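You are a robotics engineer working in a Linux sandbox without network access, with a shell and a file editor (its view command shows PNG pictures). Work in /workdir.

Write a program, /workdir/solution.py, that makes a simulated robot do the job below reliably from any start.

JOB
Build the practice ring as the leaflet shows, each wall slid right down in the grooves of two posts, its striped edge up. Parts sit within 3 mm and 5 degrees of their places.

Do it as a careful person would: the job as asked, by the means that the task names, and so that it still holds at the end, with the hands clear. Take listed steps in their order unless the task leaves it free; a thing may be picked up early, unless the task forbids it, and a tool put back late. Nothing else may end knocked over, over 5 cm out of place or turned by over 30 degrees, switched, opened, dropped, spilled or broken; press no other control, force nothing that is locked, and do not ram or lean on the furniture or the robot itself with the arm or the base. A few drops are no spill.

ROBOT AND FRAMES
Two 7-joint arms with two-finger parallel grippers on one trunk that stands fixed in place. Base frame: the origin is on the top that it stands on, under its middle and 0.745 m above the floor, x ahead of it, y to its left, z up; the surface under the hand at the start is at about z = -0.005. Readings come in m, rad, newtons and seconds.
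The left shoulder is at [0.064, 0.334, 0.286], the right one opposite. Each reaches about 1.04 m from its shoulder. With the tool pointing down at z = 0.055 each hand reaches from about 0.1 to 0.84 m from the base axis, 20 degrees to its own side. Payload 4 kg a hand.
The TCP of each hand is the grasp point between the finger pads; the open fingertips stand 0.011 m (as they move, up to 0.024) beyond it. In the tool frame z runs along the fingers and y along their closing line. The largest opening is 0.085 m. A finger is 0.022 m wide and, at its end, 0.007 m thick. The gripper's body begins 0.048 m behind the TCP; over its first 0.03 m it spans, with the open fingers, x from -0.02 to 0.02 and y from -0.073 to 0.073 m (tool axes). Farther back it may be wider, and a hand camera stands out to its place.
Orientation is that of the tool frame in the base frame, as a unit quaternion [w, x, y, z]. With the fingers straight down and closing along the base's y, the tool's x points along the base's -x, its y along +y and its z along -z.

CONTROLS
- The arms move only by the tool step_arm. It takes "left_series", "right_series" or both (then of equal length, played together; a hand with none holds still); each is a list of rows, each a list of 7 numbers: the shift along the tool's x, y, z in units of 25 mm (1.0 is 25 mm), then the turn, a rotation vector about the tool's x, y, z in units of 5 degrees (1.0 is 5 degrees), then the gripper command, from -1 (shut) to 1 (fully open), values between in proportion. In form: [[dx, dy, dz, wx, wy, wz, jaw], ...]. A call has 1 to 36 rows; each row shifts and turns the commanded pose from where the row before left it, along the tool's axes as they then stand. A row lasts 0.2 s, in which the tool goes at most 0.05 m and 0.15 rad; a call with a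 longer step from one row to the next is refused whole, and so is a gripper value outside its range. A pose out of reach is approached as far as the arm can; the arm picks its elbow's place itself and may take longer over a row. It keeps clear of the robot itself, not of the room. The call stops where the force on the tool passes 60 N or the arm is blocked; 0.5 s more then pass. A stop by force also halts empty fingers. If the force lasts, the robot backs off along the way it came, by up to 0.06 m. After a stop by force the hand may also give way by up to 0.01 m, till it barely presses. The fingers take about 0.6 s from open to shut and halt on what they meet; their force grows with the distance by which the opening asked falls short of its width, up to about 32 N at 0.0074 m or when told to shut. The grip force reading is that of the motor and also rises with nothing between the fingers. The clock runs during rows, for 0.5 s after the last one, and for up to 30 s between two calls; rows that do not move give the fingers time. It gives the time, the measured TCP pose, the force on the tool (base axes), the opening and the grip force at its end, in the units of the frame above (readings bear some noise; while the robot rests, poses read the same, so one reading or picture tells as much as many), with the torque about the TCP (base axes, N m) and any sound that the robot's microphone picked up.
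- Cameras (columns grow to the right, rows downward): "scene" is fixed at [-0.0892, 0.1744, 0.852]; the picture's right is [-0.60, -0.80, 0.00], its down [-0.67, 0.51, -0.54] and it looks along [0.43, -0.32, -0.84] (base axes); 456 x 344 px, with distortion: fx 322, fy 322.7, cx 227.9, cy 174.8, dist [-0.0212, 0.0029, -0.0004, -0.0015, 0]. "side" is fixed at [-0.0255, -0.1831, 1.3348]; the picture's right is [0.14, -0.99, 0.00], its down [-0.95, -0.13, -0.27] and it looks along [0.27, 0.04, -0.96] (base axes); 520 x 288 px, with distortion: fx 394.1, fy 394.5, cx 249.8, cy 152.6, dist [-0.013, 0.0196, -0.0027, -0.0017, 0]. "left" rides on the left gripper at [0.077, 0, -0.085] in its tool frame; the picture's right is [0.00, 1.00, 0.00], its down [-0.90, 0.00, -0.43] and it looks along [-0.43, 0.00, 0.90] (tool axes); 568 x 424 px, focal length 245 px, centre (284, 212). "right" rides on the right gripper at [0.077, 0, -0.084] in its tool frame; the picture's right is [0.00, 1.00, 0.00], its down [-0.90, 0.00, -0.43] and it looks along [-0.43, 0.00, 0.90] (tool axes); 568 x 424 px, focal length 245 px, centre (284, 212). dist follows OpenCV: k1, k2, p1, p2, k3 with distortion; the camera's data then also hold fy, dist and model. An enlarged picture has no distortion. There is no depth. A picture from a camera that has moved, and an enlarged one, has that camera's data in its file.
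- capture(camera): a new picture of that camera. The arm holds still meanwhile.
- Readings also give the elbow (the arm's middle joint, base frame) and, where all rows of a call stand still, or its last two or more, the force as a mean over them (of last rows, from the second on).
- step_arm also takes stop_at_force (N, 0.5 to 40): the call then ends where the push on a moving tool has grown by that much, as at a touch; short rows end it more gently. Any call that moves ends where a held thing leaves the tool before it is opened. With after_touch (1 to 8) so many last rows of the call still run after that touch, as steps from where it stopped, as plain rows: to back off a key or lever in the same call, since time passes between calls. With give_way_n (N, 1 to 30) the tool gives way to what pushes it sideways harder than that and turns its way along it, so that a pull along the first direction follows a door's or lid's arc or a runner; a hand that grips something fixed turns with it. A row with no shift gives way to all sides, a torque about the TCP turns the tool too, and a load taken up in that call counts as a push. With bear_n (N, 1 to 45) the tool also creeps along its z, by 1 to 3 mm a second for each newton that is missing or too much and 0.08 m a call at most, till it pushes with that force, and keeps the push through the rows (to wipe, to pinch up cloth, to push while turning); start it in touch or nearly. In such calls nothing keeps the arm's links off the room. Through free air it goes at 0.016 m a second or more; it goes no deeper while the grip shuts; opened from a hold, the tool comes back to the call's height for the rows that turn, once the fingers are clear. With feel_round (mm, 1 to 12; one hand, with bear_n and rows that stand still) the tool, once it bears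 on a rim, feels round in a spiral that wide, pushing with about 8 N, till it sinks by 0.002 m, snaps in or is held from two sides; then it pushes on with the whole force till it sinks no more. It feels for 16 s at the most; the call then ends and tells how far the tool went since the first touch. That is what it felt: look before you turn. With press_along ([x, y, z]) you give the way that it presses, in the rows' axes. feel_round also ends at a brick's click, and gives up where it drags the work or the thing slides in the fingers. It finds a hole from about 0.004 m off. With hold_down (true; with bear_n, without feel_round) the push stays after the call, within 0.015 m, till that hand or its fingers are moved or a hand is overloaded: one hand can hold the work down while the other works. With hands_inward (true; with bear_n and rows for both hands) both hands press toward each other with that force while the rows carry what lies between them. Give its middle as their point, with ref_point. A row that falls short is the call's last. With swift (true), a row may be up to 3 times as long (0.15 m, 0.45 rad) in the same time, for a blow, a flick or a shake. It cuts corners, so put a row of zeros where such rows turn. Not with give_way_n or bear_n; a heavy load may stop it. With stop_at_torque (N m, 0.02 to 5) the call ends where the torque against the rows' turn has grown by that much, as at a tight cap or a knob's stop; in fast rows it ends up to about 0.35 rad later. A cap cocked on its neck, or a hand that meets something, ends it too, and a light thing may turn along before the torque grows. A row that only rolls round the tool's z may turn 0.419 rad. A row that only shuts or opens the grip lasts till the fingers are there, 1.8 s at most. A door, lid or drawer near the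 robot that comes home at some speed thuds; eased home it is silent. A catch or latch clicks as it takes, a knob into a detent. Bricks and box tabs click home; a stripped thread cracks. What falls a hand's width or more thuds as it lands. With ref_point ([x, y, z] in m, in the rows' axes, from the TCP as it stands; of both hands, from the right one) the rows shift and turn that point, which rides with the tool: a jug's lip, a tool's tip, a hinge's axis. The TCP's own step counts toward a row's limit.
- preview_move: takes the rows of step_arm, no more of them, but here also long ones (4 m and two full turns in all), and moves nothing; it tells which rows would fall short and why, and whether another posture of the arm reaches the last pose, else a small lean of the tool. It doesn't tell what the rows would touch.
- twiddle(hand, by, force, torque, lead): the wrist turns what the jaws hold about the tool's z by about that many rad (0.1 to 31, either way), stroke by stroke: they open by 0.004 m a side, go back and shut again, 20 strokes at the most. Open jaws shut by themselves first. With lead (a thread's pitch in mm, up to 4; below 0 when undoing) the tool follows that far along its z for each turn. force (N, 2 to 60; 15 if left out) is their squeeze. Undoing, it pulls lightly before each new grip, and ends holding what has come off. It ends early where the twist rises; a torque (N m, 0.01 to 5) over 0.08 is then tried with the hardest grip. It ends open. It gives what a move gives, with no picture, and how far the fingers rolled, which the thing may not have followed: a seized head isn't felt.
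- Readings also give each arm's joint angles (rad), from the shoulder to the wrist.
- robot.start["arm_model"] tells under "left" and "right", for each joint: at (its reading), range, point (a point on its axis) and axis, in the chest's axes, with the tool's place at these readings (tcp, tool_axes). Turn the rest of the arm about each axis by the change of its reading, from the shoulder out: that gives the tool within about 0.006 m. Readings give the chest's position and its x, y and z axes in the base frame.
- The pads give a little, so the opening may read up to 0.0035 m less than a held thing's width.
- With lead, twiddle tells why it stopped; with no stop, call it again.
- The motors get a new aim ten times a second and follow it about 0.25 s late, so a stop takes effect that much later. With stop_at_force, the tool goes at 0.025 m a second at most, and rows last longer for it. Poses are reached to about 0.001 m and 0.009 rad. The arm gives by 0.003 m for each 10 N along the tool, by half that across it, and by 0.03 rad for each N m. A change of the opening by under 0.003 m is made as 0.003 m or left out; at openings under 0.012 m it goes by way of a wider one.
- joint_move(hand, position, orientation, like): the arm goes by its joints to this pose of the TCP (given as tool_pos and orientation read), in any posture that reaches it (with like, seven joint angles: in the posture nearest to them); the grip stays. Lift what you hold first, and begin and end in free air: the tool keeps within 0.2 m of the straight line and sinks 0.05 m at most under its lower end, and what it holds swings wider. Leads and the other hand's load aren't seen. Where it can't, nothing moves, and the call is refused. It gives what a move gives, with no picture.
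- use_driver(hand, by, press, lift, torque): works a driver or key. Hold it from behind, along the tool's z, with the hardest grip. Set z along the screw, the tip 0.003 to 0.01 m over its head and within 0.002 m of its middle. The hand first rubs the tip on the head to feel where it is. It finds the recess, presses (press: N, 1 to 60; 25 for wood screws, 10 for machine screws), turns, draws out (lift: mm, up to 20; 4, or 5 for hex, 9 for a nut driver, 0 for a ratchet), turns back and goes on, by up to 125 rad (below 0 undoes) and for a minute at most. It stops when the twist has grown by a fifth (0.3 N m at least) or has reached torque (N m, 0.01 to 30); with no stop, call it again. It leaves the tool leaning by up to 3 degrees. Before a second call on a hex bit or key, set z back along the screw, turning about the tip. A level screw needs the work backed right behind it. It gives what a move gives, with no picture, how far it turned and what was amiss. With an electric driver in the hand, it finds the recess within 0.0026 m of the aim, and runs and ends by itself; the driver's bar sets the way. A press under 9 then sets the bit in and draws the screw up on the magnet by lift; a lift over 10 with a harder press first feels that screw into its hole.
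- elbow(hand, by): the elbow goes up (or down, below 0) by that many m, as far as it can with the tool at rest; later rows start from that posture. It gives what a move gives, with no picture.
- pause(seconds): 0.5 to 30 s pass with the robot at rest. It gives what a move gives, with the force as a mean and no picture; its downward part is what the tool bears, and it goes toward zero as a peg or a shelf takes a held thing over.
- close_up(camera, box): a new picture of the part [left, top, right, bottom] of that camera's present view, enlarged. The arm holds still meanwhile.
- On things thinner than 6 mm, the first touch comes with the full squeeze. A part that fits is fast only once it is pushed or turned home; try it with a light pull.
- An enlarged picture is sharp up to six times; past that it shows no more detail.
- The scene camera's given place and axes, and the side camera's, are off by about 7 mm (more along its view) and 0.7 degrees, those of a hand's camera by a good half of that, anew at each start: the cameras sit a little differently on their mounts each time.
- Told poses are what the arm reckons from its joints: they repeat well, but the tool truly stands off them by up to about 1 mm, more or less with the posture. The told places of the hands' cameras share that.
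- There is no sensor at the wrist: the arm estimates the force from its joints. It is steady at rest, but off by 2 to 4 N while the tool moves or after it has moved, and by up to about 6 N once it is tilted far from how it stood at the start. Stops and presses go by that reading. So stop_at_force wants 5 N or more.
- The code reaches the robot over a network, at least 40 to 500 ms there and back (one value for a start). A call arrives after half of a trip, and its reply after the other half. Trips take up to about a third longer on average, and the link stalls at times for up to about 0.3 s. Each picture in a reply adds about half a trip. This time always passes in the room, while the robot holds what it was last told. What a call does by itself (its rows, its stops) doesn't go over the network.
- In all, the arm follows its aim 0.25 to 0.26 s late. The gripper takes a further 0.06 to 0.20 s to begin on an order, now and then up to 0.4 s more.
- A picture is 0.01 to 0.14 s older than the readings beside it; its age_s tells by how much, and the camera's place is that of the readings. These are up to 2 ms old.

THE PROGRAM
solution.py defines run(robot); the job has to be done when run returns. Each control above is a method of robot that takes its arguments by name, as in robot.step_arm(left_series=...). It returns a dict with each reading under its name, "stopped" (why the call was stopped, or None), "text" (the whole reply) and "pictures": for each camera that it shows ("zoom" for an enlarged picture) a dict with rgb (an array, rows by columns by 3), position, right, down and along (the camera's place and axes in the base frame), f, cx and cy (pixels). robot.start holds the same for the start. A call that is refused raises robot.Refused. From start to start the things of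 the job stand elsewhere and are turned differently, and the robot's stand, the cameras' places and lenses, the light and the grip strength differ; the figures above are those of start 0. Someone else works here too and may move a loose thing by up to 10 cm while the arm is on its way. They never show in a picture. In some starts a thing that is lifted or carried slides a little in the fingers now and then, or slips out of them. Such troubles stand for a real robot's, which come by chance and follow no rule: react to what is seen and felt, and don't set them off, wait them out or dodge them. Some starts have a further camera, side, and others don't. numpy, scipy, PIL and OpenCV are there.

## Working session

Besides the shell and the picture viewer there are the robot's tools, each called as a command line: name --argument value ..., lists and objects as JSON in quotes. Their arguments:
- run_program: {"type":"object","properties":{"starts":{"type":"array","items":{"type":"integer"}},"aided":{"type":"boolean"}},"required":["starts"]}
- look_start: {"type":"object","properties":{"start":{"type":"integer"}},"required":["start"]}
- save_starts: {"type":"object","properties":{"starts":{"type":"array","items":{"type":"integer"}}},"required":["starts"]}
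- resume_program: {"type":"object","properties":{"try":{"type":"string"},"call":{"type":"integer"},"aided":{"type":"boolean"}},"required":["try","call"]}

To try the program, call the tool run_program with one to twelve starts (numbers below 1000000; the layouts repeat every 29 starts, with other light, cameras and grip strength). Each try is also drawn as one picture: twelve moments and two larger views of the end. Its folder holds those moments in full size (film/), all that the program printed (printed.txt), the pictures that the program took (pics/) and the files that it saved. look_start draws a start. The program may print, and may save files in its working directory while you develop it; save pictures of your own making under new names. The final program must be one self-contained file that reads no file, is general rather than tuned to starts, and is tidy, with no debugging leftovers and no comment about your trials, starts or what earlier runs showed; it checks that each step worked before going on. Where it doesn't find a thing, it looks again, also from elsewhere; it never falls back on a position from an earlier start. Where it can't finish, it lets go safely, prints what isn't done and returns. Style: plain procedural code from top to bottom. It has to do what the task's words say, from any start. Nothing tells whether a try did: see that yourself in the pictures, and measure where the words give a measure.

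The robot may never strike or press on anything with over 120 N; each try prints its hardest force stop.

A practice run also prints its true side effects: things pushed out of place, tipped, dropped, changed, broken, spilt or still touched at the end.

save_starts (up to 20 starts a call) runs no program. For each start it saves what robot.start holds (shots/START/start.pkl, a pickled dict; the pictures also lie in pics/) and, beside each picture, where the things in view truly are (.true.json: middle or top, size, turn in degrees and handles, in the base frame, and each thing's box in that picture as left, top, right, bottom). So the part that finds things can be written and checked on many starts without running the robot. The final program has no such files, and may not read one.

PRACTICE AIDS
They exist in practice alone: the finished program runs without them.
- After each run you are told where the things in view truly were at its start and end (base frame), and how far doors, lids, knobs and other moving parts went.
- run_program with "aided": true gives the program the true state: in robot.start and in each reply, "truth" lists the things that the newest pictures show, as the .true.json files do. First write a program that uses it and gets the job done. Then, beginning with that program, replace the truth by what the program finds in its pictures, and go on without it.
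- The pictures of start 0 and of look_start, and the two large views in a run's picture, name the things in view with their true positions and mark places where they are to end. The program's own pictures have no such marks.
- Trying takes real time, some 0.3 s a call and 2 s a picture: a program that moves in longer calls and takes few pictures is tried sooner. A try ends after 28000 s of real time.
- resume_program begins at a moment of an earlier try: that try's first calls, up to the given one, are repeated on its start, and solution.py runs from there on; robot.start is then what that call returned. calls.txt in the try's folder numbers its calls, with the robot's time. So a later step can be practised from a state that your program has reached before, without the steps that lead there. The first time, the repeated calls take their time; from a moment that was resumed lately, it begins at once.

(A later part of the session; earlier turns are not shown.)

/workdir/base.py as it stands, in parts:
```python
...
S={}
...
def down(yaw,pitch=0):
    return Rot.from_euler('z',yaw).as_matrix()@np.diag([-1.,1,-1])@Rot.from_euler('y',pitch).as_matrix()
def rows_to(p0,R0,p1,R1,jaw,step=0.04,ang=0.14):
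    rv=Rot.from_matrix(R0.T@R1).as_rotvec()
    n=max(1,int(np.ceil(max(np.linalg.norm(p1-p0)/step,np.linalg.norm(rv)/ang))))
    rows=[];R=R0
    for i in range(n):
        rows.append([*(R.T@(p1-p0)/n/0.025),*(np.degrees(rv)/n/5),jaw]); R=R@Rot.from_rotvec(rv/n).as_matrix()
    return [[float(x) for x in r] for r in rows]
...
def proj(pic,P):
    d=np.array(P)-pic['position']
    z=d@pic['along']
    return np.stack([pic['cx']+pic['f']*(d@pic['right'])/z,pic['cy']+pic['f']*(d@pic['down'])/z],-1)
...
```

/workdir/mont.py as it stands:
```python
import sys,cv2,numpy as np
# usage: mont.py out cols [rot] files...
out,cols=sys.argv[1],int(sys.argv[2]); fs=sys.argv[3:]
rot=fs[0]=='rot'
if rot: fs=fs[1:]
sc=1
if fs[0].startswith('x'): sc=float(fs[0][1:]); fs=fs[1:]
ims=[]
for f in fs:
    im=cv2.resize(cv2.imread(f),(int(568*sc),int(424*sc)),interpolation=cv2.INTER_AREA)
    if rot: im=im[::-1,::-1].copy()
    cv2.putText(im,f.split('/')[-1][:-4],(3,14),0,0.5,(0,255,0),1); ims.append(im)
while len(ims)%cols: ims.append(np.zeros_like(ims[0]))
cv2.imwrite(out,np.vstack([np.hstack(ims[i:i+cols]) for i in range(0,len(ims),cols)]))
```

```bash
cd /workdir; cat > dev.py <<'E'
import json,glob,cv2,numpy as np
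np.set_printoptions(suppress=True,linewidth=200,precision=4)
def load(f):
    f=glob.glob(f.replace('.png','')+'.png')[0]
    p=json.load(open(f[:-4]+'.json'))
    for k in ('position','right','down','along'): p[k]=np.array(p[k])
    p['rgb']=cv2.imread(f)[:,:,::-1].copy(); p['file']=f
    return p
E
cat > m1.py <<'E'
from dev import *
from base import *
fs=sorted(glob.glob('runs/005*/pics/*_zoom.png')); print(fs)
p=load(fs[0])
a=np.radians(-89);R=np.array([[np.cos(a),-np.sin(a)],[np.sin(a),np.cos(a)]])
g=(np.arange(840)-420)/3000
X,Y=np.meshgrid(g,-g)
P=np.dstack([np.dstack([X,Y])@R.T+[0.338,0.021],np.full_like(X,0.009)])
uv=proj(p,P).astype(np.float32)
o=cv2.remap(p['rgb'],uv[...,0]-.5,uv[...,1]-.5,cv2.INTER_LINEAR)[:,:,::-1].copy()
for k in range(-120,121,20):
    for j in range(-120,121,20): cv2.drawMarker(o,(420+3*k,420-3*j),(0,255,0),0,5)
cv2.imwrite('v/a.png',o)
E
python3 m1.py; python3 mont.py v/b.png 4 x0.7 runs/005*/pics/*_zoom.png
```

```text
['runs/005_start9/pics/069_zoom.png', 'runs/005_start9/pics/073_zoom.png', 'runs/005_start9/pics/076_zoom.png', 'runs/005_start9/pics/079_zoom.png', 'runs/005_start9/pics/083_zoom.png', 'runs/005_start9/pics/086_zoom.png', 'runs/005_start9/pics/089_zoom.png']
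```

View /workdir/v/a.png

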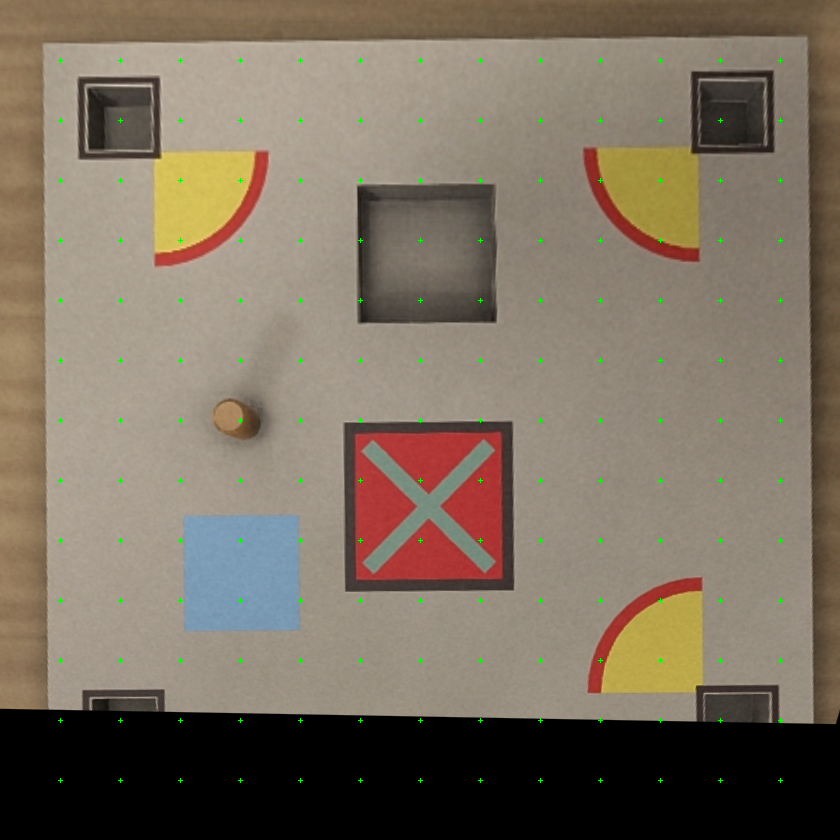

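View /workdir/v/b.png

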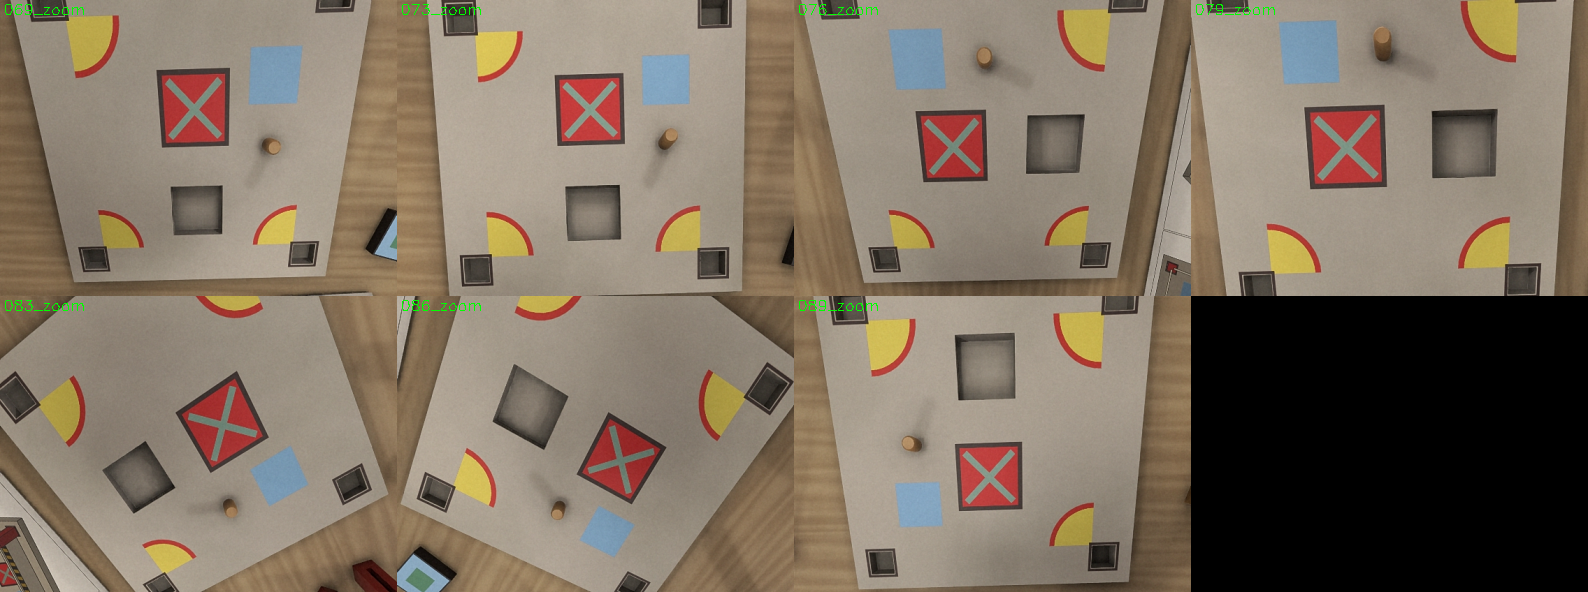

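```bash
cd /workdir; mkdir -p src; cat > src/10_geom.py <<'E'
# ---------------------------------------------------------------- geometry

def frame(place=(0, 0, 0), yaw=0.0):
    """A 4 x 4 pose from a place and a turn about the vertical."""
    pose = np.eye(4)
    pose[:2, :2] = [[np.cos(yaw), -np.sin(yaw)], [np.sin(yaw), np.cos(yaw)]]
    pose[:3, 3] = place
    return pose


def from_vector(vector):
    """A pose from a shift and a rotation vector."""
    pose = np.eye(4)
    pose[:3, :3] = cv2.Rodrigues(np.array(vector[3:], float))[0]
    pose[:3, 3] = vector[:3]
    return pose


def to_vector(pose):
    return np.r_[pose[:3, 3], Rotation.from_matrix(pose[:3, :3]).as_rotvec()]


def turn(x=0.0, y=0.0, z=0.0):
    return from_vector([0, 0, 0, x, y, z])


def shift(x=0.0, y=0.0, z=0.0):
    return frame((x, y, z))


def apply(pose, points):
    return np.asarray(points, float) @ pose[:3, :3].T + pose[:3, 3]


def yaw_of(pose):
    return np.arctan2(pose[1, 0] - pose[0, 1], pose[0, 0] + pose[1, 1])


def tilt_of(pose):
    return np.arccos(np.clip(pose[2, 2], -1, 1))


def wrap(angle, period=2 * np.pi):
    return (angle + period / 2) % period - period / 2


def unit(vectors):
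    vectors = np.asarray(vectors, float)
    return vectors / np.maximum(norm(vectors, axis=-1, keepdims=True), 1e-12)
E
cat > m2.py <<'E'
from dev import *
from numpy.linalg import norm,inv
from scipy.spatial.transform import Rotation
from scipy.optimize import least_squares
from scipy.ndimage import gaussian_filter1d
exec(open('src/10_geom.py').read())
def told(p):
    T=np.eye(4);T[:3,:3]=Rotation.from_matrix(np.array([p['right'],p['down'],p['along']]).T).as_matrix();T[:3,3]=p['position'];return T
def pix(p,Q): return Q[...,:2]/Q[...,2:]*p['f']+[p['cx']-.5,p['cy']-.5]
GREY=(165,155,140);DARK=(65,55,52);RED=(185,52,50);BLUE=(120,155,185);YEL=(205,185,75);WOOD=(140,112,75);HOLE=(70,65,58)
E=[]
def seg(n,a,b,out,ci,co):
    a=np.array(a,float);b=np.array(b,float);k=max(3,int(norm(b-a)/2))
    for t in np.linspace(0.12,0.88,k): E.append((n,np.r_[a+(b-a)*t,0]/1000,np.r_[unit(b-a),0],np.r_[out,0],unit(np.array(co)-ci)))
def sq(n,x,y,h,ci,co):
    for k,o in enumerate([(1,0),(0,1),(-1,0),(0,-1)]):
        o=np.array(o);t=np.array([-o[1],o[0]]);c=np.array([x,y])+o*h
        seg(n+'_'+'ENWS'[k],c-t*h,c+t*h,o,ci,co)
for sx in (1,-1):
  for sy in (1,-1):
    sq(f'sock{sx}{sy}',100*sx,100*sy,13.3,DARK,GREY)
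    if (sx,sy)!=(-1,-1):
        c=np.array([sx,sy])*88.75
        seg(f'yx{sx}{sy}',c-[0,3*sy],c-[0,33*sy],(sx,0),YEL,GREY);seg(f'yy{sx}{sy}',c-[3*sx,0],c-[33*sx,0],(0,sy),YEL,GREY)
        for r,ci,co in ((33,YEL,RED),(37.5,RED,GREY)):
            for a in np.radians(np.linspace(6,84,20)):
                o=-np.array([sx*np.cos(a),sy*np.sin(a)]);E.append((f'arc{r}_{sx}{sy}',np.r_[c+r*o,0]/1000,np.r_[-o[1],o[0],0],np.r_[o,0],unit(np.array(co)-ci)))
sq('redo',0,-28,27.5,DARK,GREY);sq('redi',0,-28,24,RED,DARK);sq('blue',-61,-50,18.75,BLUE,GREY);sq('pit',0,55,22.5,HOLE,GREY);sq('board',0,0,125,GREY,WOOD)
names=np.array([e[0] for e in E]);P,TG,OUT,COL=[np.array([e[i] for e in E]) for i in (1,2,3,4)]
def measure(p,T,P,TG,OUT,COL,reach):
    u=pix(p,apply(T,P));t=unit(pix(p,apply(T,P+TG*1e-4))-u);n=np.c_[-t[:,1],t[:,0]]
    n*=np.sign(np.sum(n*(pix(p,apply(T,P+OUT*1e-4))-u),1))[:,None]
    s=np.arange(-reach-2,reach+2.01,0.5);im=p['rgb'].astype(np.float32);pr=0
    for k in (-1,0,1):
        g=(u[:,None]+n[:,None]*s[None,:,None]+k*t[:,None]).astype(np.float32);pr=pr+cv2.remap(im,g[...,0],g[...,1],cv2.INTER_LINEAR)/3
    d=gaussian_filter1d(np.einsum('nsc,nc->ns',pr,COL),1.6,axis=1,order=1)*2
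    k=np.argmax(d[:,4:-4],1)+4;i=np.arange(len(k));a,b,c=d[i,k-1],d[i,k],d[i,k+1]
    off=s[k]+0.25*(a-c)/np.minimum(a-2*b+c,-1e-6)
    ok=(b>4)&(b>=a)&(b>=c)&(u>reach+3).all(1)&(u<[564-reach,420-reach]).all(1)
    return u+n*off[:,None],n,ok
def fit(p,T,P,reaches=(10,6,3,2)):
    for reach in reaches:
        m,n,ok=measure(p,T,P,TG,OUT,COL,reach)
        f=lambda x:np.sum((m-pix(p,apply(T@from_vector(x),P)))*n,1)[ok]
        r=least_squares(f,np.zeros(6),loss='cauchy',f_scale=reach/6,x_scale=[1e-3]*3+[1e-2]*3);T=T@from_vector(r.x)
    sc=np.sum((pix(p,apply(T,P+OUT*1e-3))-pix(p,apply(T,P)))*n,1)
    return T,r.fun/sc[ok],ok,np.median(abs(r.fun))
if __name__=='__main__':
    ps=[load(f) for f in sorted(glob.glob('runs/005*/pics/*_zoom.png'))]
    B=frame((0.338,0.021,0.009),np.radians(-89))
    Ts=[inv(told(p))@B for p in ps];offs={n:0 for n in sorted(set(names))}
    for it in range(4):
        P2=P+OUT*np.array([offs[n] for n in names])[:,None]/1000
        R=[fit(p,T,P2,(16,10,10,6,3,2) if it==0 else (3,2)) for p,T in zip(ps,Ts)];Ts=[r[0] for r in R]
        res=np.concatenate([r[1] for r in R]);nm=np.concatenate([names[r[2]] for r in R])
        for n in offs: offs[n]+=np.median(res[nm==n])
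        print([round(float(r[3]),3) for r in R])
    print(' '.join(f'{n}:{v:.2f}' for n,v in offs.items()))
    def he(ps,Ts):
        def f(x): return np.concatenate([to_vector(inv(B@from_vector(x[:6]))@told(p)@from_vector(x[6:])@T)*[1e3,1e3,1e3,1e2,1e2,1e2] for p,T in zip(ps,Ts)])
        r=least_squares(f,np.zeros(12));print(r.x*1000);print(r.fun.reshape(-1,6).round(2));return r.x
    x=he(ps,Ts)
    p2=[load(f) for f in sorted(glob.glob('runs/005*/pics/*_left.png'))[1:]]
    for p,T in zip(p2,Ts):
        T2,_,_,e=fit(p,T,P2,(3,2));print((to_vector(inv(T)@T2)*1000).round(2),e)
    import pickle;pickle.dump((B@from_vector(x[:6]),from_vector(x[6:]),P2),open('cal9.pkl','wb'))
E
python3 m2.py; python3 -c "
import pickle,numpy as np
from m2 import *
for h in ('left','right'):
  V=[]
  for s in range(29):
    d=pickle.load(open(f'shots/{s}/start.pkl','rb'));q=d[h+'_orientation']
    T=frame(d[h+'_tool_pos']);T[:3,:3]=Rotation.from_quat(q[1:]+q[:1]).as_matrix()
    M=inv(T)@told(d['pictures'][h]);V.append(np.r_[M[:3,3],M[:3,0],M[:3,2]])
  np.set_printoptions(precision=5);print(np.mean(V,0),np.std(V,0))
"
```

```text
[0.238, 0.221, 0.183, 0.197, 0.123, 0.182, 0.231]
[0.074, 0.077, 0.063, 0.065, 0.05, 0.055, 0.075]
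[0.069, 0.072, 0.056, 0.06, 0.043, 0.045, 0.07]
[0.065, 0.069, 0.054, 0.058, 0.04, 0.042, 0.066]
arc33_-11:-0.06 arc33_1-1:-0.23 arc33_11:-0.04 arc37.5_-11:-0.25 arc37.5_1-1:-0.44 arc37.5_11:-0.22 blue_E:-0.28 blue_N:0.88 blue_S:-0.83 blue_W:0.29 board_E:-0.09 board_N:-0.15 board_S:0.04 board_W:-0.05 pit_E:0.06 pit_N:-0.07 pit_S:0.30 pit_W:0.09 redi_E:-0.08 redi_N:0.17 redi_S:-0.32 redi_W:-0.08 redo_E:0.12 redo_N:0.20 redo_S:-0.11 redo_W:-0.04 sock-1-1_E:-0.04 sock-1-1_N:-0.28 sock-1-1_S:0.47 sock-1-1_W:0.23 sock-11_E:-0.24 sock-11_N:0.24 sock-11_S:0.02 sock-11_W:0.43 sock1-1_E:0.27 sock1-1_N:-0.27 sock1-1_S:0.42 sock1-1_W:-0.08 sock11_E:0.40 sock11_N:0.25 sock11_S:0.00 sock11_W:-0.16 yx-11:0.30 yx1-1:0.19 yx11:0.24 yy-11:0.08 yy1-1:0.37 yy11:0.10
[-0.6927 -0.1827  1.9129 -2.6126  0.7887  5.533   2.3548 -1.331   3.6509 -0.805   2.575   3.7843]
[[-0.23  0.02 -0.15  0.05 -0.   -0.01]
 [-0.06 -0.18 -0.05  0.09  0.02 -0.01]
 [-0.01  0.09 -0.19 -0.06  0.04 -0.01]
 [ 0.14 -0.18 -0.01 -0.04 -0.02  0.03]
 [-0.01  0.14  0.22 -0.06 -0.07  0.  ]
 [ 0.1   0.23  0.25 -0.01  0.03  0.03]
 [ 0.07 -0.13 -0.07  0.02  0.01 -0.02]]
[-0.04 -0.14  0.05  0.27  0.02 -0.21] 0.06739805571593459
[-0.31 -0.01 -0.34  0.23  0.42  0.07] 0.07188295422272747
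[ 0.09 -0.23  0.08 -0.44 -0.19  0.49] 0.06798889605875148
[ 0.28 -0.4   0.2   0.12 -0.24  1.07] 0.061325951861372116
[-0.11 -0.12  0.08  0.25  0.55 -1.31] 0.05808321139671188
[ 0.11 -0.01  0.12 -0.1   0.19 -1.14] 0.06515429878678707
[ 0.07 -0.07  0.02 -0.44  0.44 -0.09] 0.07405196694357141
[ 0.0775  -0.00005 -0.08599  0.00003  1.       0.00005 -0.43008 -0.00003  0.90279] [0.00024 0.0002  0.00017 0.00095 0.      0.00083 0.0008  0.00098 0.00038]
[ 0.07706  0.00021 -0.08553  0.00022  1.       0.00006 -0.43023  0.00004  0.90272] [0.00016 0.00013 0.00013 0.00087 0.      0.0008  0.00089 0.0009  0.00042]
```

```bash
cd /workdir; cat > m3.py <<'E'
from m2 import *
import pickle
B,C,P2=pickle.load(open('cal9.pkl','rb'));print(B)
def ortho(f,F,half,n=440):
    p=load('runs/004*/pics/'+f);T=inv(told(p)@C)@F
    g=(np.arange(n)-n/2+.5)/n*2*half/1000;X,Y=np.meshgrid(g,-g)
    uv=pix(p,apply(T,np.dstack([X,Y,0*X]))).astype(np.float32)
    o=cv2.remap(p['rgb'],uv[...,0],uv[...,1],cv2.INTER_CUBIC)
    out=[]
    for pr in (o[n//2-8:n//2+8].mean(0),o[::-1,n//2-8:n//2+8].mean(1)):
        d=norm(gaussian_filter1d(pr,1.5,axis=0,order=1),axis=1)
        out.append([round(float(g[k]*1000+(g[1]-g[0])*500*(d[k-1]-d[k+1])/(d[k-1]-2*d[k]+d[k+1])),2) for k in range(1,n-1) if d[k]>1.1 and d[k]>d[k-1] and d[k]>=d[k+1]])
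    print(f,out)
    return np.clip(o[:,:,::-1]*1.4,0,255).astype(np.uint8)
zt=B[2,3]-0.018
ims=[ortho('012_zoom',frame((.422,.218,zt+.016),np.radians(-16)),28),ortho('015_zoom',frame((.248,.22,zt+.074),np.radians(170)),14),ortho('018_zoom',frame((.236,.282,zt+.074),np.radians(2)),14),ortho('022_zoom',frame((.168,.142,zt+.014),0),20),
ortho('028_zoom',B@shift(-.1,.1),16),ortho('035_zoom',B@shift(0,.055),28),ortho('038_zoom',B@shift(-.06,0,0.022),10),ortho('038_zoom',B@shift(-.06,0,0),10)]
cv2.imwrite('v/a.png',np.vstack([np.hstack(ims[:4]),np.hstack(ims[4:])]))
for f,q in (('028_zoom',(-.1,.1)),('035_zoom',(0,.055)),('038_zoom',(-.06,0))):
    print(f,(inv(B@shift(*q))@told(load('runs/004*/pics/'+f))@C)[:3,3]*1000)
E
python3 m3.py
```

```text
[[ 0.023   0.9997  0.0026  0.3378]
 [-0.9997  0.023  -0.0007  0.0217]
 [-0.0008 -0.0026  1.      0.0109]
 [ 0.      0.      0.      1.    ]]
012_zoom [[-23.68, -22.05, -20.54, -17.38, -10.33, -7.04, 10.39, 20.61, 22.05, 22.82], [-22.46, -21.24, -19.78, -18.27, -16.35, -9.55, 11.15, 18.5, 21.37, 22.83, 23.65, 24.72]]
015_zoom [[-13.66, -12.81, -12.27, -11.61, -10.17, -6.34, -4.31, -4.03, 2.01, 3.65, 4.21, 4.67, 5.33, 5.65, 9.22, 12.94], [-9.88, -5.2, -2.47, -2.19, 0.46, 0.76, 3.75, 3.97, 4.22, 5.48, 6.1, 7.79, 9.25, 9.58, 9.83, 10.65, 12.25, 12.67, 13.23, 13.69]]
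018_zoom [[-10.65, -10.11, -9.81, -9.48, -7.55, -4.66, -4.39, -4.06, -0.86, 3.53, 3.81, 5.74, 6.01, 7.62, 8.23, 10.96, 12.68], [-9.22, -8.91, -8.76, -8.42, -7.55, -2.76, -2.22, -1.7, 4.8, 7.02, 9.39, 10.19]]
022_zoom [[-19.7, -19.15, -18.5, -18.12, -16.18, -12.77, -10.12, -7.03, -6.03, 0.14, 0.78, 1.95, 2.3, 3.82, 4.71, 5.73, 15.03, 15.86, 17.59, 18.96, 19.79], [-18.02, -17.48, -16.39, -16.04, -15.69, -15.24, -14.84, -9.57, -8.44, -5.57, -4.41, -3.63, -1.76, -1.35, -0.33, 0.11, 2.39, 4.12, 4.7, 5.29, 6.23, 16.33, 16.85, 19.01]]
028_zoom [[-13.73, -13.32, -12.88, -11.34, -10.96, -10.33, -9.99, -9.6, -9.11, -8.3, -8.06, -7.48, -6.82, -6.44, -1.42, 2.37, 2.76, 3.32, 8.38, 8.95, 9.51, 9.82, 10.29, 10.69, 11.32, 11.81, 13.19, 13.69, 14.13], [-13.97, -13.5, -13.05, -11.57, -11.11, -10.58, -10.18, -5.8, -5.33, -4.51, -3.34, -0.97, -0.3, 1.91, 2.46, 5.91, 6.32, 7.59, 10.22, 11.14, 11.6, 13.05, 13.55, 13.94]]
035_zoom [[-23.8, -22.37, -21.46, -20.71, -19.79, -19.06, -18.1, -17.4, -16.59, -15.37, -14.66, -12.59, -11.64, -6.2, -3.41, 9.77, 11.67, 14.73, 15.19, 16.78, 18.97, 21.02, 21.71, 22.04, 22.89, 23.76, 25.04], [-26.97, -26.49, -22.65, -21.51, -20.61, -17.93, -13.44, -12.59, -12.04, -8.78, -6.81, -5.91, -5.42, -3.42, 3.79, 7.19, 9.29, 12.25, 13.58, 16.33, 17.2, 18.03, 20.46, 21.32, 22.66, 24.65, 26.55]]
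038_zoom [[-6.94, -6.67, -5.35, -5.07, -4.72, -4.02, -3.34, -2.44, -2.11, 4.35, 4.66, 4.92, 5.65, 6.12, 7.36, 7.73], [-9.82, -5.98, -4.82, -4.25, -0.75, -0.43, 4.03, 4.28, 4.7, 4.98, 5.29, 5.86, 7.45]]
038_zoom [[-6.71, -6.48, -6.07, -5.38, -5.08, -2.17, -0.52, -0.25, 1.39, 3.95, 4.61, 5.82, 6.05, 6.27, 6.71, 7.74, 9.73], [-7.98, -7.67, -7.37, -7.13, -6.18, -5.92, -5.65, -5.43, -5.2, -4.71, -0.44, 0.95, 1.62, 4.38, 7.65]]
028_zoom [ -1.1852 -43.0585 170.8718]
035_zoom [  0.4269 -40.1933 170.9719]
038_zoom [ -2.2075 -43.9651 170.7489]
```

View /workdir/v/a.png

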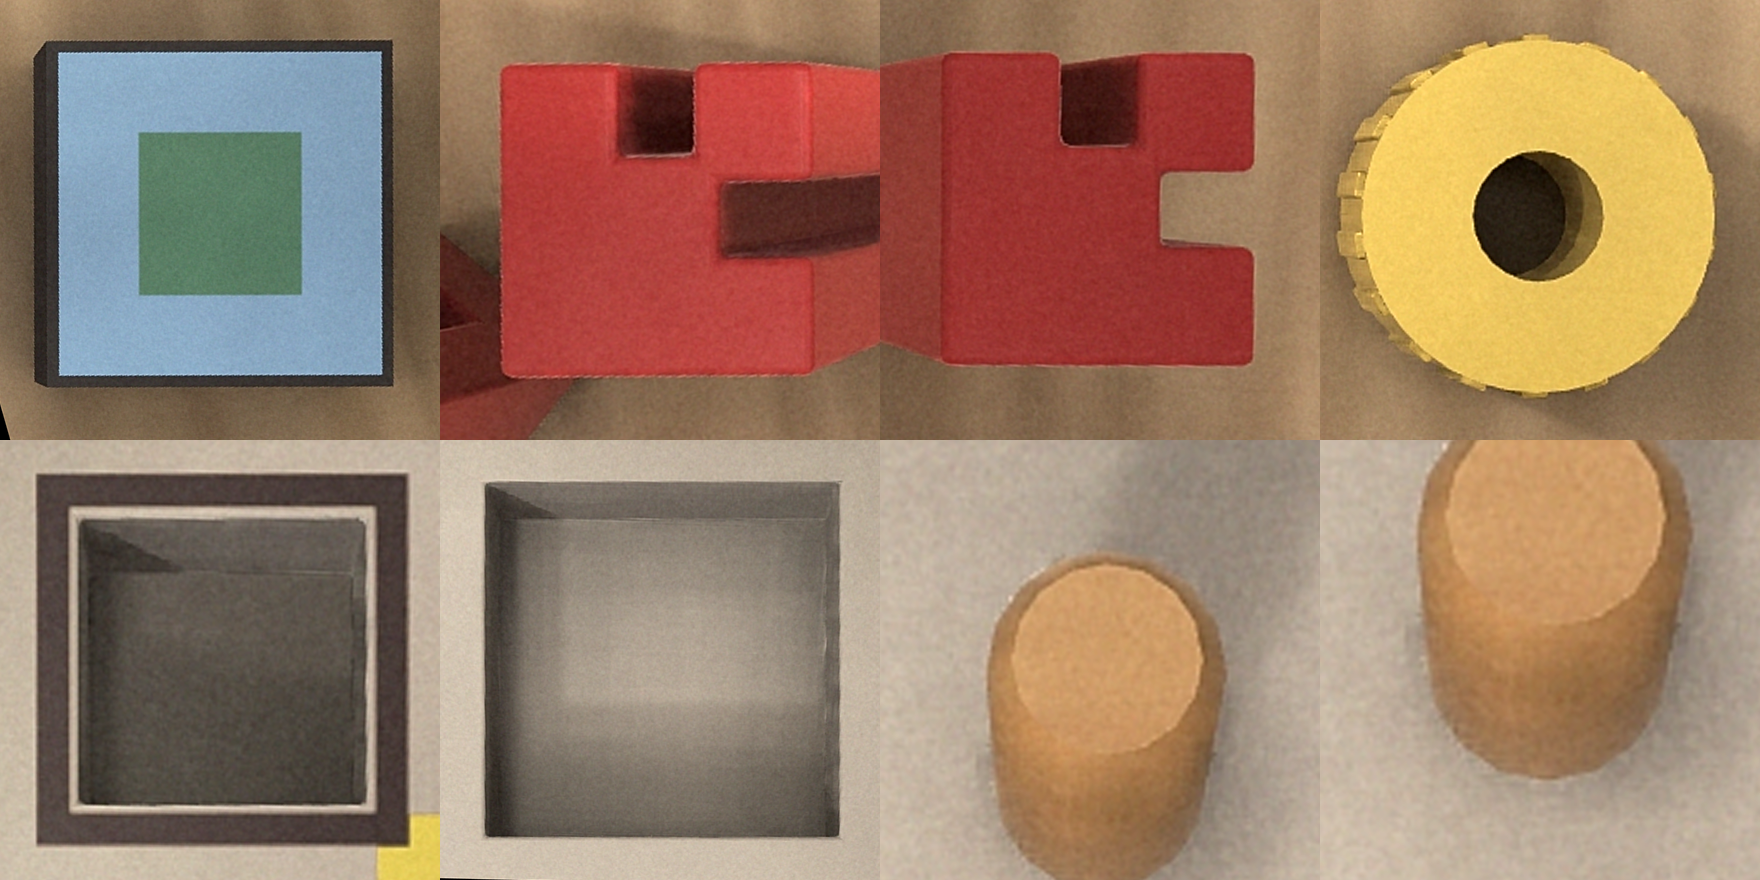

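```bash
cd /workdir; cat base.py > solution.py; cat >> solution.py <<'E'
def run(robot):
    S['r']=robot.start
    h='left'
    L=[]
    C=list(pose(h))
    def send(rows,tag,**kw):
        for r in rows:
            C[0]=C[0]+C[1]@np.array(r[:3])*0.025; C[1]=C[1]@Rot.from_rotvec(np.radians(np.array(r[3:6])*5)).as_matrix()
        S['r']=robot.step_arm(left_series=rows,**kw)
        L.append((tag,C[0].copy(),C[1].copy(),*pose(h),S['r']['left_joint angles']))
    Z=[[0,0,0,0,0,0,1]]
    R=down(np.radians(-30)); P=np.array([0.30,0.02,0.15])
    send(rows_to(C[0],C[1],P+[0,0,0.15],R,1),'m')
    send(rows_to(C[0],C[1],P,R,1),'m')
    for i in range(4):
        S['r']=robot.pause(seconds=0.5);print(pose(h)[0])
    rng=np.random.default_rng(0)
    for i in range(100):
        send(rows_to(C[0],C[1],P+rng.uniform(-0.002,0.002,3),R,1)+Z*2,'small')
    for i in range(50):
        Q=P+rng.uniform(-0.002,0.002,3)
        send(rows_to(C[0],C[1],Q+[0,0,0.006],R,1)+Z*2,'up')
        send(rows_to(C[0],C[1],Q,R,1,step=0.001),'down',stop_at_force=6)
    for i in range(40):
        Q=P+rng.uniform(-0.002,0.002,3)
        send(rows_to(C[0],C[1],Q+rng.uniform(-0.04,0.04,3),R,1),'m')
        send(rows_to(C[0],C[1],Q,R,1)+Z*3,'big')
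    pickle.dump(L,open('L.pkl','wb'))
    for j in (0.6,0.3,0,-0.25,-0.53,-0.75,-0.9,-1):
        r=robot.step_arm(left_series=[[0]*6+[j]]*2)
        p=robot.capture(camera='left')['pictures']['left']
        print(j,r['left_grip_width'],r['left_gripper_force'],r['left_tool_pos'],p['position'],r['time'])
E
```

```text
(no output)
```

run_program --starts '[9]'

```text
start 9: the program ran to its end; ended at 380 s after 302 calls; force stops 0; side effects: none; picture: runs/007_start9/film.png
truly, at the start (base frame, m): practice ring board middle [0.338, 0.021, 0.013], turned -89.0 degrees; corner post middle [0.248, 0.22, 0.03], turned 170.0 degrees; ring wall middle [0.338, -0.191, 0.033], turned -14.0 degrees; corner post middle [0.094, 0.085, 0.03], turned -54.0 degrees; ring wall middle [0.33, -0.226, 0.033], turned -14.0 degrees; corner post middle [0.294, 0.229, 0.03], turned -139.0 degrees; ring wall middle [0.321, -0.261, 0.033], turned -14.0 degrees; corner post middle [0.236, 0.282, 0.03], turned 2.0 degrees; ring wall middle [0.312, -0.296, 0.033], turned -14.0 degrees; pit lid middle [0.422, 0.218, 0.001], turned -16.0 degrees; small yellow tyre middle [0.168, 0.142, 0.0], turned 30.0 degrees; leaflet middle [0.593, 0.002, 0.126], turned -87.0 degrees; wall holder middle [0.325, -0.243, 0.006], turned -104.0 degrees
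truly, at the end (base frame, m): practice ring board middle [0.338, 0.021, 0.013], turned -89.0 degrees; corner post middle [0.248, 0.22, 0.03], turned 170.0 degrees; ring wall middle [0.338, -0.191, 0.033], turned -14.0 degrees; corner post middle [0.094, 0.085, 0.03], turned -54.0 degrees; ring wall middle [0.33, -0.226, 0.033], turned -14.0 degrees; corner post middle [0.294, 0.229, 0.03], turned -139.0 degrees; ring wall middle [0.321, -0.261, 0.033], turned -14.0 degrees; corner post middle [0.236, 0.282, 0.03], turned 2.0 degrees; ring wall middle [0.312, -0.296, 0.033], turned -14.0 degrees; pit lid middle [0.422, 0.218, 0.001], turned -16.0 degrees; small yellow tyre middle [0.168, 0.142, 0.0], turned 30.0 degrees; leaflet middle [0.593, 0.002, 0.126], turned -87.0 degrees; wall holder middle [0.325, -0.243, 0.006], turned -104.0 degrees; white gear middle [0.314, 0.401, 0.001], turned -89.0 degrees; blue gear middle [0.234, 0.399, 0.001], turned -49.0 degrees
[0.3003 0.0193 0.1496]
[0.3003 0.0193 0.1495]
[0.3003 0.0193 0.1495]
[0.3003 0.0193 0.1495]
0.6 0.0684 0.1 [0.2983, 0.0174, 0.1355] [0.2308 0.0562 0.2214] 370.6
0.3 0.0551 0.1 [0.2983, 0.0174, 0.1355] [0.2308 0.0562 0.2213] 371.9
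0 0.0424 0.0 [0.2983, 0.0174, 0.1355] [0.2308 0.0562 0.2213] 373.7
-0.25 0.0325 0.1 [0.2983, 0.0174, 0.1354] [0.2308 0.0562 0.2213] 375.0
-0.53 0.0203 0.1 [0.2983, 0.0174, 0.1354] [0.2308 0.0562 0.2213] 376.2
-0.75 0.0104 0.1 [0.2983, 0.0174, 0.1354] [0.2308 0.0562 0.2212] 377.5
-0.9 0.0044 0.1 [0.2983, 0.0174, 0.1353] [0.2308 0.0563 0.2212] 378.7
-1 0.0 21.3 [0.2983, 0.0174, 0.1353] [0.2308 0.0563 0.2212] 379.8
```

```bash
cd /workdir; python3 -c "
import pickle,glob,numpy as np,cv2
L=pickle.load(open(glob.glob('runs/007*/L.pkl')[0],'rb'))
P=np.array([0.3,0.02,0.15]);ims=[]
for k in range(3):
    im=np.full((400,400,3),255,np.uint8)
    for g in range(-3,4): cv2.line(im,(200+g*66,0),(200+g*66,400),(220,220,220));cv2.line(im,(0,200+g*66),(400,200+g*66),(220,220,220))
    for t,pc,Rc,p,R,j in L:
        if t=='m':continue
        cv2.circle(im,(int(200+(pc-P)[k]*66000),int(200-(p-P)[k]*66000)),2,{'small':(0,0,0),'up':(255,0,0),'down':(0,160,0),'big':(0,0,255)}[t],-1)
    ims.append(im)
cv2.imwrite('v/a.png',np.hstack(ims))
"; python3 mont.py v/b.png 4 x0.7 $(ls runs/007*/pics/*left.png | tail -8)
```

```text
(no output)
```

View /workdir/v/a.png

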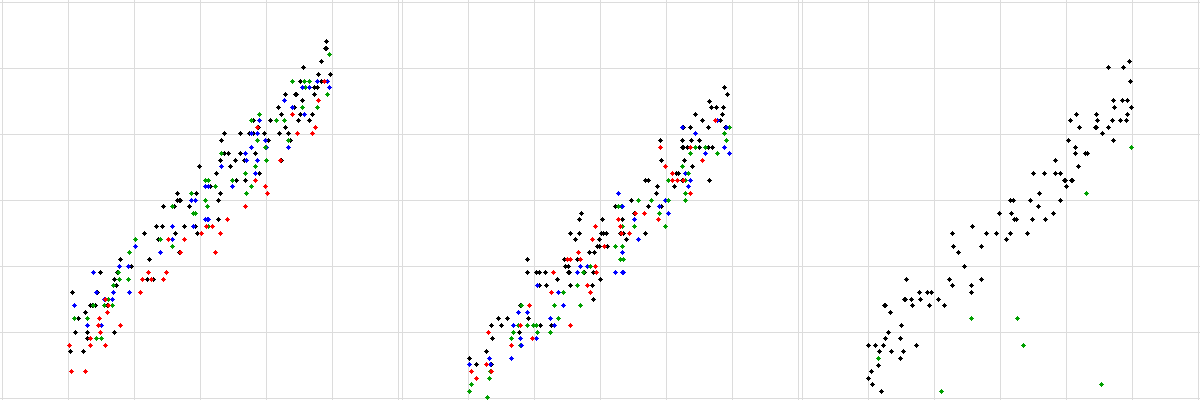

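View /workdir/v/b.png

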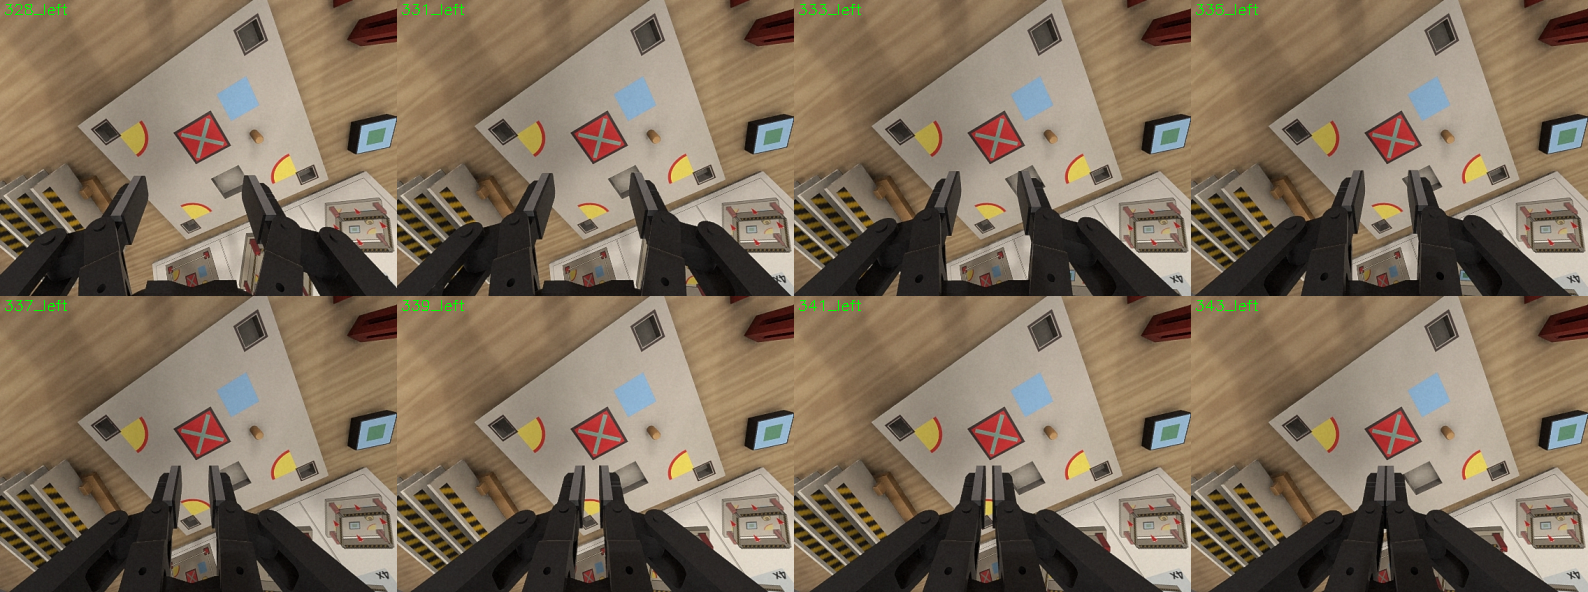

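```bash
cd /workdir; python3 -c "
import pickle,glob,numpy as np
from base import Rot
np.set_printoptions(suppress=True,precision=2,linewidth=200)
L=pickle.load(open(glob.glob('runs/007*/L.pkl')[0],'rb'))
U=[l for l in L if l[0]=='up'];D=[l for l in L if l[0]=='down'];Sm=[l for l in L if l[0]=='small'];Bg=[l for l in L if l[0]=='big']
d=np.array([b[3]-a[3] for a,b in zip(U,D)])*1000;print(d.mean(0),d.std(0))
print(np.array([(b[3]-b[1])[2] for b in D])*1000)
for X in (Sm,U,D,Bg):
    e=np.array([np.r_[(b[3]-b[1])*1000,np.degrees(Rot.from_matrix(b[2].T@b[4]).as_rotvec())] for b in X]);print(e.mean(0),e.std(0))
for a,b in list(zip(Sm,Sm[1:]))[:16]: print((b[1]-a[1])*1000,(b[3]-a[3])*1000,(b[3]-b[1])*1000)
"
```

```text
[-0.01 -0.03 -6.29] [0.27 0.33 0.32]
[ -0.56  -1.2   -1.19  -1.37  -2.55  -2.02  -2.06  -2.74  -3.    -3.52  -3.75  -4.33  -4.19  -4.45  -4.85  -4.9   -5.39  -5.78  -5.96  -6.46  -6.11  -6.77  -7.2   -7.28  -7.87  -7.71  -8.56  -8.25
  -8.57  -9.32  -8.87 -10.02 -10.   -10.45 -10.99 -10.82 -10.73 -11.6  -12.01 -11.83 -12.21 -12.84 -13.34 -13.26 -13.33 -14.25 -14.68 -14.68 -15.05 -15.12]
[ 0.01 -0.57 -0.44 -0.14 -0.08  0.02] [0.3  0.32 0.32 0.   0.02 0.  ]
[-0.05 -0.9  -7.59 -0.14 -0.08  0.02] [0.23 0.31 4.24 0.   0.   0.  ]
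[-0.06 -0.93 -7.88 -0.12 -0.02  0.02] [0.28 0.23 4.26 0.01 0.06 0.02]
[ -0.49  -0.76 -15.55  -0.14  -0.08   0.02] [0.26 0.29 0.26 0.   0.   0.  ]
[-2.48  2.17  3.49] [-1.7  2.   3.6] [ 0.53 -0.35 -0.55]
[ 2.36 -0.34 -1.48] [ 2.1  0.  -1.3] [ 0.27 -0.02 -0.37]
[ 1.31  0.35 -2.16] [ 1.   0.2 -2. ] [-0.04 -0.16 -0.21]
[-0.31 -3.13  2.91] [-0.3 -3.6  2.2] [-0.03 -0.63 -0.92]
[-2.73  3.32 -0.75] [-2.6  3.8  0. ] [ 0.1  -0.15 -0.17]
[ 0.5  -1.76 -2.05] [ 0.  -1.8 -2.2] [-0.4  -0.19 -0.31]
[-0.7   0.99  2.48] [0.1 0.8 2.1] [ 0.4  -0.38 -0.69]
[ 1.96 -1.15  1.4 ] [ 1.6 -1.4  1.5] [ 0.04 -0.63 -0.59]
[ 1.46  1.21 -1.39] [ 1.9  1.4 -1.3] [ 0.48 -0.44 -0.5 ]
[-1.17 -1.19 -2.06] [-1.4 -0.8 -2.4] [ 0.25 -0.06 -0.84]
[0.13 0.55 0.7 ] [0.1 0.  1.1] [ 0.21 -0.6  -0.44]
[-0.94  1.46  2.5 ] [-1.   1.7  2.6] [ 0.16 -0.36 -0.34]
[-0.51 -1.27 -2.45] [-0.5 -1.1 -2.7] [ 0.17 -0.19 -0.59]
[ 0.95 -0.93  0.28] [ 1.4 -1.3 -0.1] [ 0.62 -0.55 -0.97]
[ 1.18 -0.44  0.93] [1.  0.3 1.1] [ 0.44  0.19 -0.79]
[-3.23  2.42  0.66] [-3.6  1.7  1.1] [ 0.06 -0.53 -0.35]
```

```bash
cd /workdir; cat > src/00_head.py <<'E'
"""Builds the practice ring: lid into the pit, tyre onto the peg, four posts, four walls.

The hand cameras are calibrated on the board's print. Each part is found, measured from close
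by, gripped, measured again in the fingers, lined up by sight, fed in by feel and checked.
Lengths are in metres, angles in radians, poses are 4 x 4 matrices in the base frame.
"""
import itertools

import cv2
import numpy as np
from numpy.linalg import inv, norm
from scipy.ndimage import gaussian_filter1d
from scipy.optimize import least_squares
from scipy.spatial.transform import Rotation

MM = 0.001
DEG = np.pi / 180

# The robot.
HANDS = ("left", "right")
SHOULDER = {"left": np.array([0.06, 0.33, 0.286]), "right": np.array([0.06, -0.33, 0.286])}
UPPER_ARM, FOREARM, WRIST_TO_TCP = 0.421, 0.314, 0.309
FULL_OPENING = 0.085
FINGERS_DOWN = np.diag([-1.0, 1.0, -1.0, 1.0])
E
cat > src/20_motion.py <<'E'
# ---------------------------------------------------------------- moving the arms

def tool_down(place, yaw, pitch=0.0):
    """A tool pose with the fingers down, turned by yaw and leaning about the closing line."""
    return frame(place, yaw) @ FINGERS_DOWN @ turn(y=pitch)


def tool_now(job, hand):
    w, x, y, z = job["reading"][hand + "_orientation"]
    pose = frame(job["reading"][hand + "_tool_pos"])
    pose[:3, :3] = Rotation.from_quat([x, y, z, w]).as_matrix()
    return pose


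def opening_now(job, hand):
    return job["reading"][hand + "_grip_width"]


def wrist_offset(hand, pose):
    return pose[:3, 3] - WRIST_TO_TCP * pose[:3, 2] - SHOULDER[hand]


def lean_and_yaw(pose):
    """Splits a tool's orientation into a lean (rotation vector) and a turn about the vertical."""
    axis = np.cross([0, 0, -1.0], pose[:3, 2])
    lean = unit(axis) * np.arctan2(norm(axis), -pose[2, 2])
    return lean, yaw_of(turn(*-lean) @ pose @ FINGERS_DOWN)


def wrist_roll(hand, pose):
    """Roughly how far the last joint stands from the middle of its range at this pose."""
    offset = wrist_offset(hand, pose)
    return wrap(lean_and_yaw(pose)[1] - np.arctan2(offset[1], offset[0]) - np.pi)


def glide(start, goal, step=0.04, angle=0.13):
    """Evenly spaced poses on the direct way, without the start."""
    spin = to_vector(inv(start) @ goal)[3:]
    way = goal[:3, 3] - start[:3, 3]
    count = max(1, int(np.ceil(max(norm(way) / step, norm(spin) / angle))))
    return [shift(*way * k / count) @ start @ turn(*spin * k / count) for k in range(1, count + 1)]


def swing(hand, start, goal, roll=None):
    """Like glide, but turns the way that the wrist allows and keeps out from the shoulder."""
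    (lean0, yaw0), (lean1, yaw1) = lean_and_yaw(start), lean_and_yaw(goal)
    near, far = wrist_offset(hand, start), wrist_offset(hand, goal)
    roll = wrist_roll(hand, start) if roll is None else roll
    expected = wrist_roll(hand, goal) - roll + np.arctan2(far[1], far[0]) - np.arctan2(near[1], near[0])
    spin = expected + wrap(yaw1 - yaw0 - expected)
    way = goal[:3, 3] - start[:3, 3]
    count = max(1, int(np.ceil(max(norm(way) / 0.035, (abs(spin) + norm(lean1 - lean0)) / 0.13))))
    poses = [start]
    for share in np.arange(1, count + 1) / count:
        pose = (shift(*start[:3, 3] + way * share) @ turn(*lean0 + (lean1 - lean0) * share)
                @ tool_down((0, 0, 0), yaw0 + spin * share))
        offset = wrist_offset(hand, pose)
        least = np.sqrt(max(min(0.27, norm(near), norm(far)) ** 2 - offset[2] ** 2, 0))
        pose[:2, 3] += unit(offset[:2]) * max(0, least - norm(offset[:2]))
        poses += glide(poses[-1], pose, 0.045, 0.14)
    return poses[1:]


def rows_along(start, poses, opening):
    jaw = float(np.clip(2 * opening / FULL_OPENING - 1, -1, 1))
    rows = []
    for before, after in zip([start] + poses, poses):
        step = to_vector(inv(before) @ after)
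        rows.append([*map(float, step[:3] / 0.025), *map(float, step[3:] / (5 * DEG)), jaw])
    return rows


def can_follow(job, hand, poses):
    """Asks the robot whether the arm gets through these poses from where it stands."""
    keep = np.unique(np.linspace(0, len(poses) - 1, 36).round().astype(int))
    rows = rows_along(job["aim"][hand], [poses[k] for k in keep], job["opening"][hand])
    try:
        return "fall short" not in job["robot"].preview_move(**{hand + "_series": rows})["text"]
    except job["robot"].Refused:
        return False


def follow(job, hand, poses, rest=0, **options):
    """Drives through the poses, then rests for some rows. Tells whether the last was reached."""
    poses = list(poses) or [job["aim"][hand]]
    poses += [poses[-1]] * rest
    for first in range(0, len(poses), 36):
        chunk = poses[first:first + 36]
        rows = rows_along(job["aim"][hand], chunk, job["opening"][hand])
        job["reading"] = job["robot"].step_arm(**{hand + "_series": rows}, **options)
        # Rows count from the commanded pose, which the readings only scatter around.
        now = tool_now(job, hand)
        miss = to_vector(inv(now) @ chunk[-1])
        if job["reading"]["stopped"] or norm(miss[:3]) > 4 * MM or norm(miss[3:]) > 2 * DEG:
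            job["aim"][hand] = now
            print("follow short", hand, job["reading"]["stopped"], (miss * 1000).round(1))  #DBG
            return False
        scatter = np.repeat([0.6 * MM, 0.3 * DEG], 3)
        job["aim"][hand] = now @ from_vector(np.clip(miss * np.repeat([0.75, 0.9], 3), -scatter, scatter))
    return True


def way_to(job, hand, goal):
    """The poses from where the hand stands to the goal."""
    last_joint = job["reading"][hand + "_joint angles"][6]
    return swing(hand, job["aim"][hand], goal, -last_joint if hand == "left" else last_joint)


def set_opening(job, hand, opening):
    job["opening"][hand] = opening
    follow(job, hand, [], rest=1)
E
cat > collect1.py <<'E'
def run(robot):
    job={"robot":robot,"reading":robot.start,"opening":{h:FULL_OPENING for h in HANDS}}
    job["aim"]={h:tool_now(job,h) for h in HANDS}
    B=[t for t in robot.start['truth'] if 'board' in t['name']][0]['centre']
    park={}
    def mv(h,g,pic=True):
        w=way_to(job,h,g); ok=can_follow(job,h,w)
        if ok: ok=follow(job,h,w,rest=2)
        else: ok='no'
        print(h,g[:3,3].round(2),ok,job['reading'][h+'_joint angles'],round(wrist_roll(h,g),2),file=LOG)
        if pic and ok==True: robot.capture(camera=h)
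    LOG=open('log.txt','w')
    for h in HANDS:
        a=job["aim"][h]; o=a[:3,3]-SHOULDER[h]; az=np.arctan2(o[1],o[0])
        follow(job,h,glide(a,shift(z=0.42-a[2,3])@a))
        park[h]=frame(SHOULDER[h]*[1,1,0],az)@tool_down((0.36,0,0.70),np.pi,45*DEG)
        mv(h,park[h])
    for h in HANDS:
        o=np.array(B)-SHOULDER[h]; az=np.arctan2(o[1],o[0])
        if norm(o[:2])>0.62: continue
        for roll,pitch,d,side in [(-130,0,0.30,0),(-65,20,0.34,0.04),(0,5,0.42,0),(65,-10,0.28,-0.04),(130,12,0.32,0)]:
            T=tool_down((0,0,0),az+np.pi+roll*DEG,pitch*DEG)
            T[:3,3]=B-apply(T,np.array([0.077,side,-0.086])+d*unit([-0.17,0,1]))
            mv(h,T)
        if h=='left':
            mv(h,tool_down((0.25,0.2,0.40),np.pi/2))
            mv(h,tool_down((0.2,0.17,0.40),np.pi))
        mv(h,park[h],False)
    LOG.close()
E
cat src/00_head.py src/10_geom.py src/20_motion.py collect1.py > solution.py
```

```text
(no output)
```

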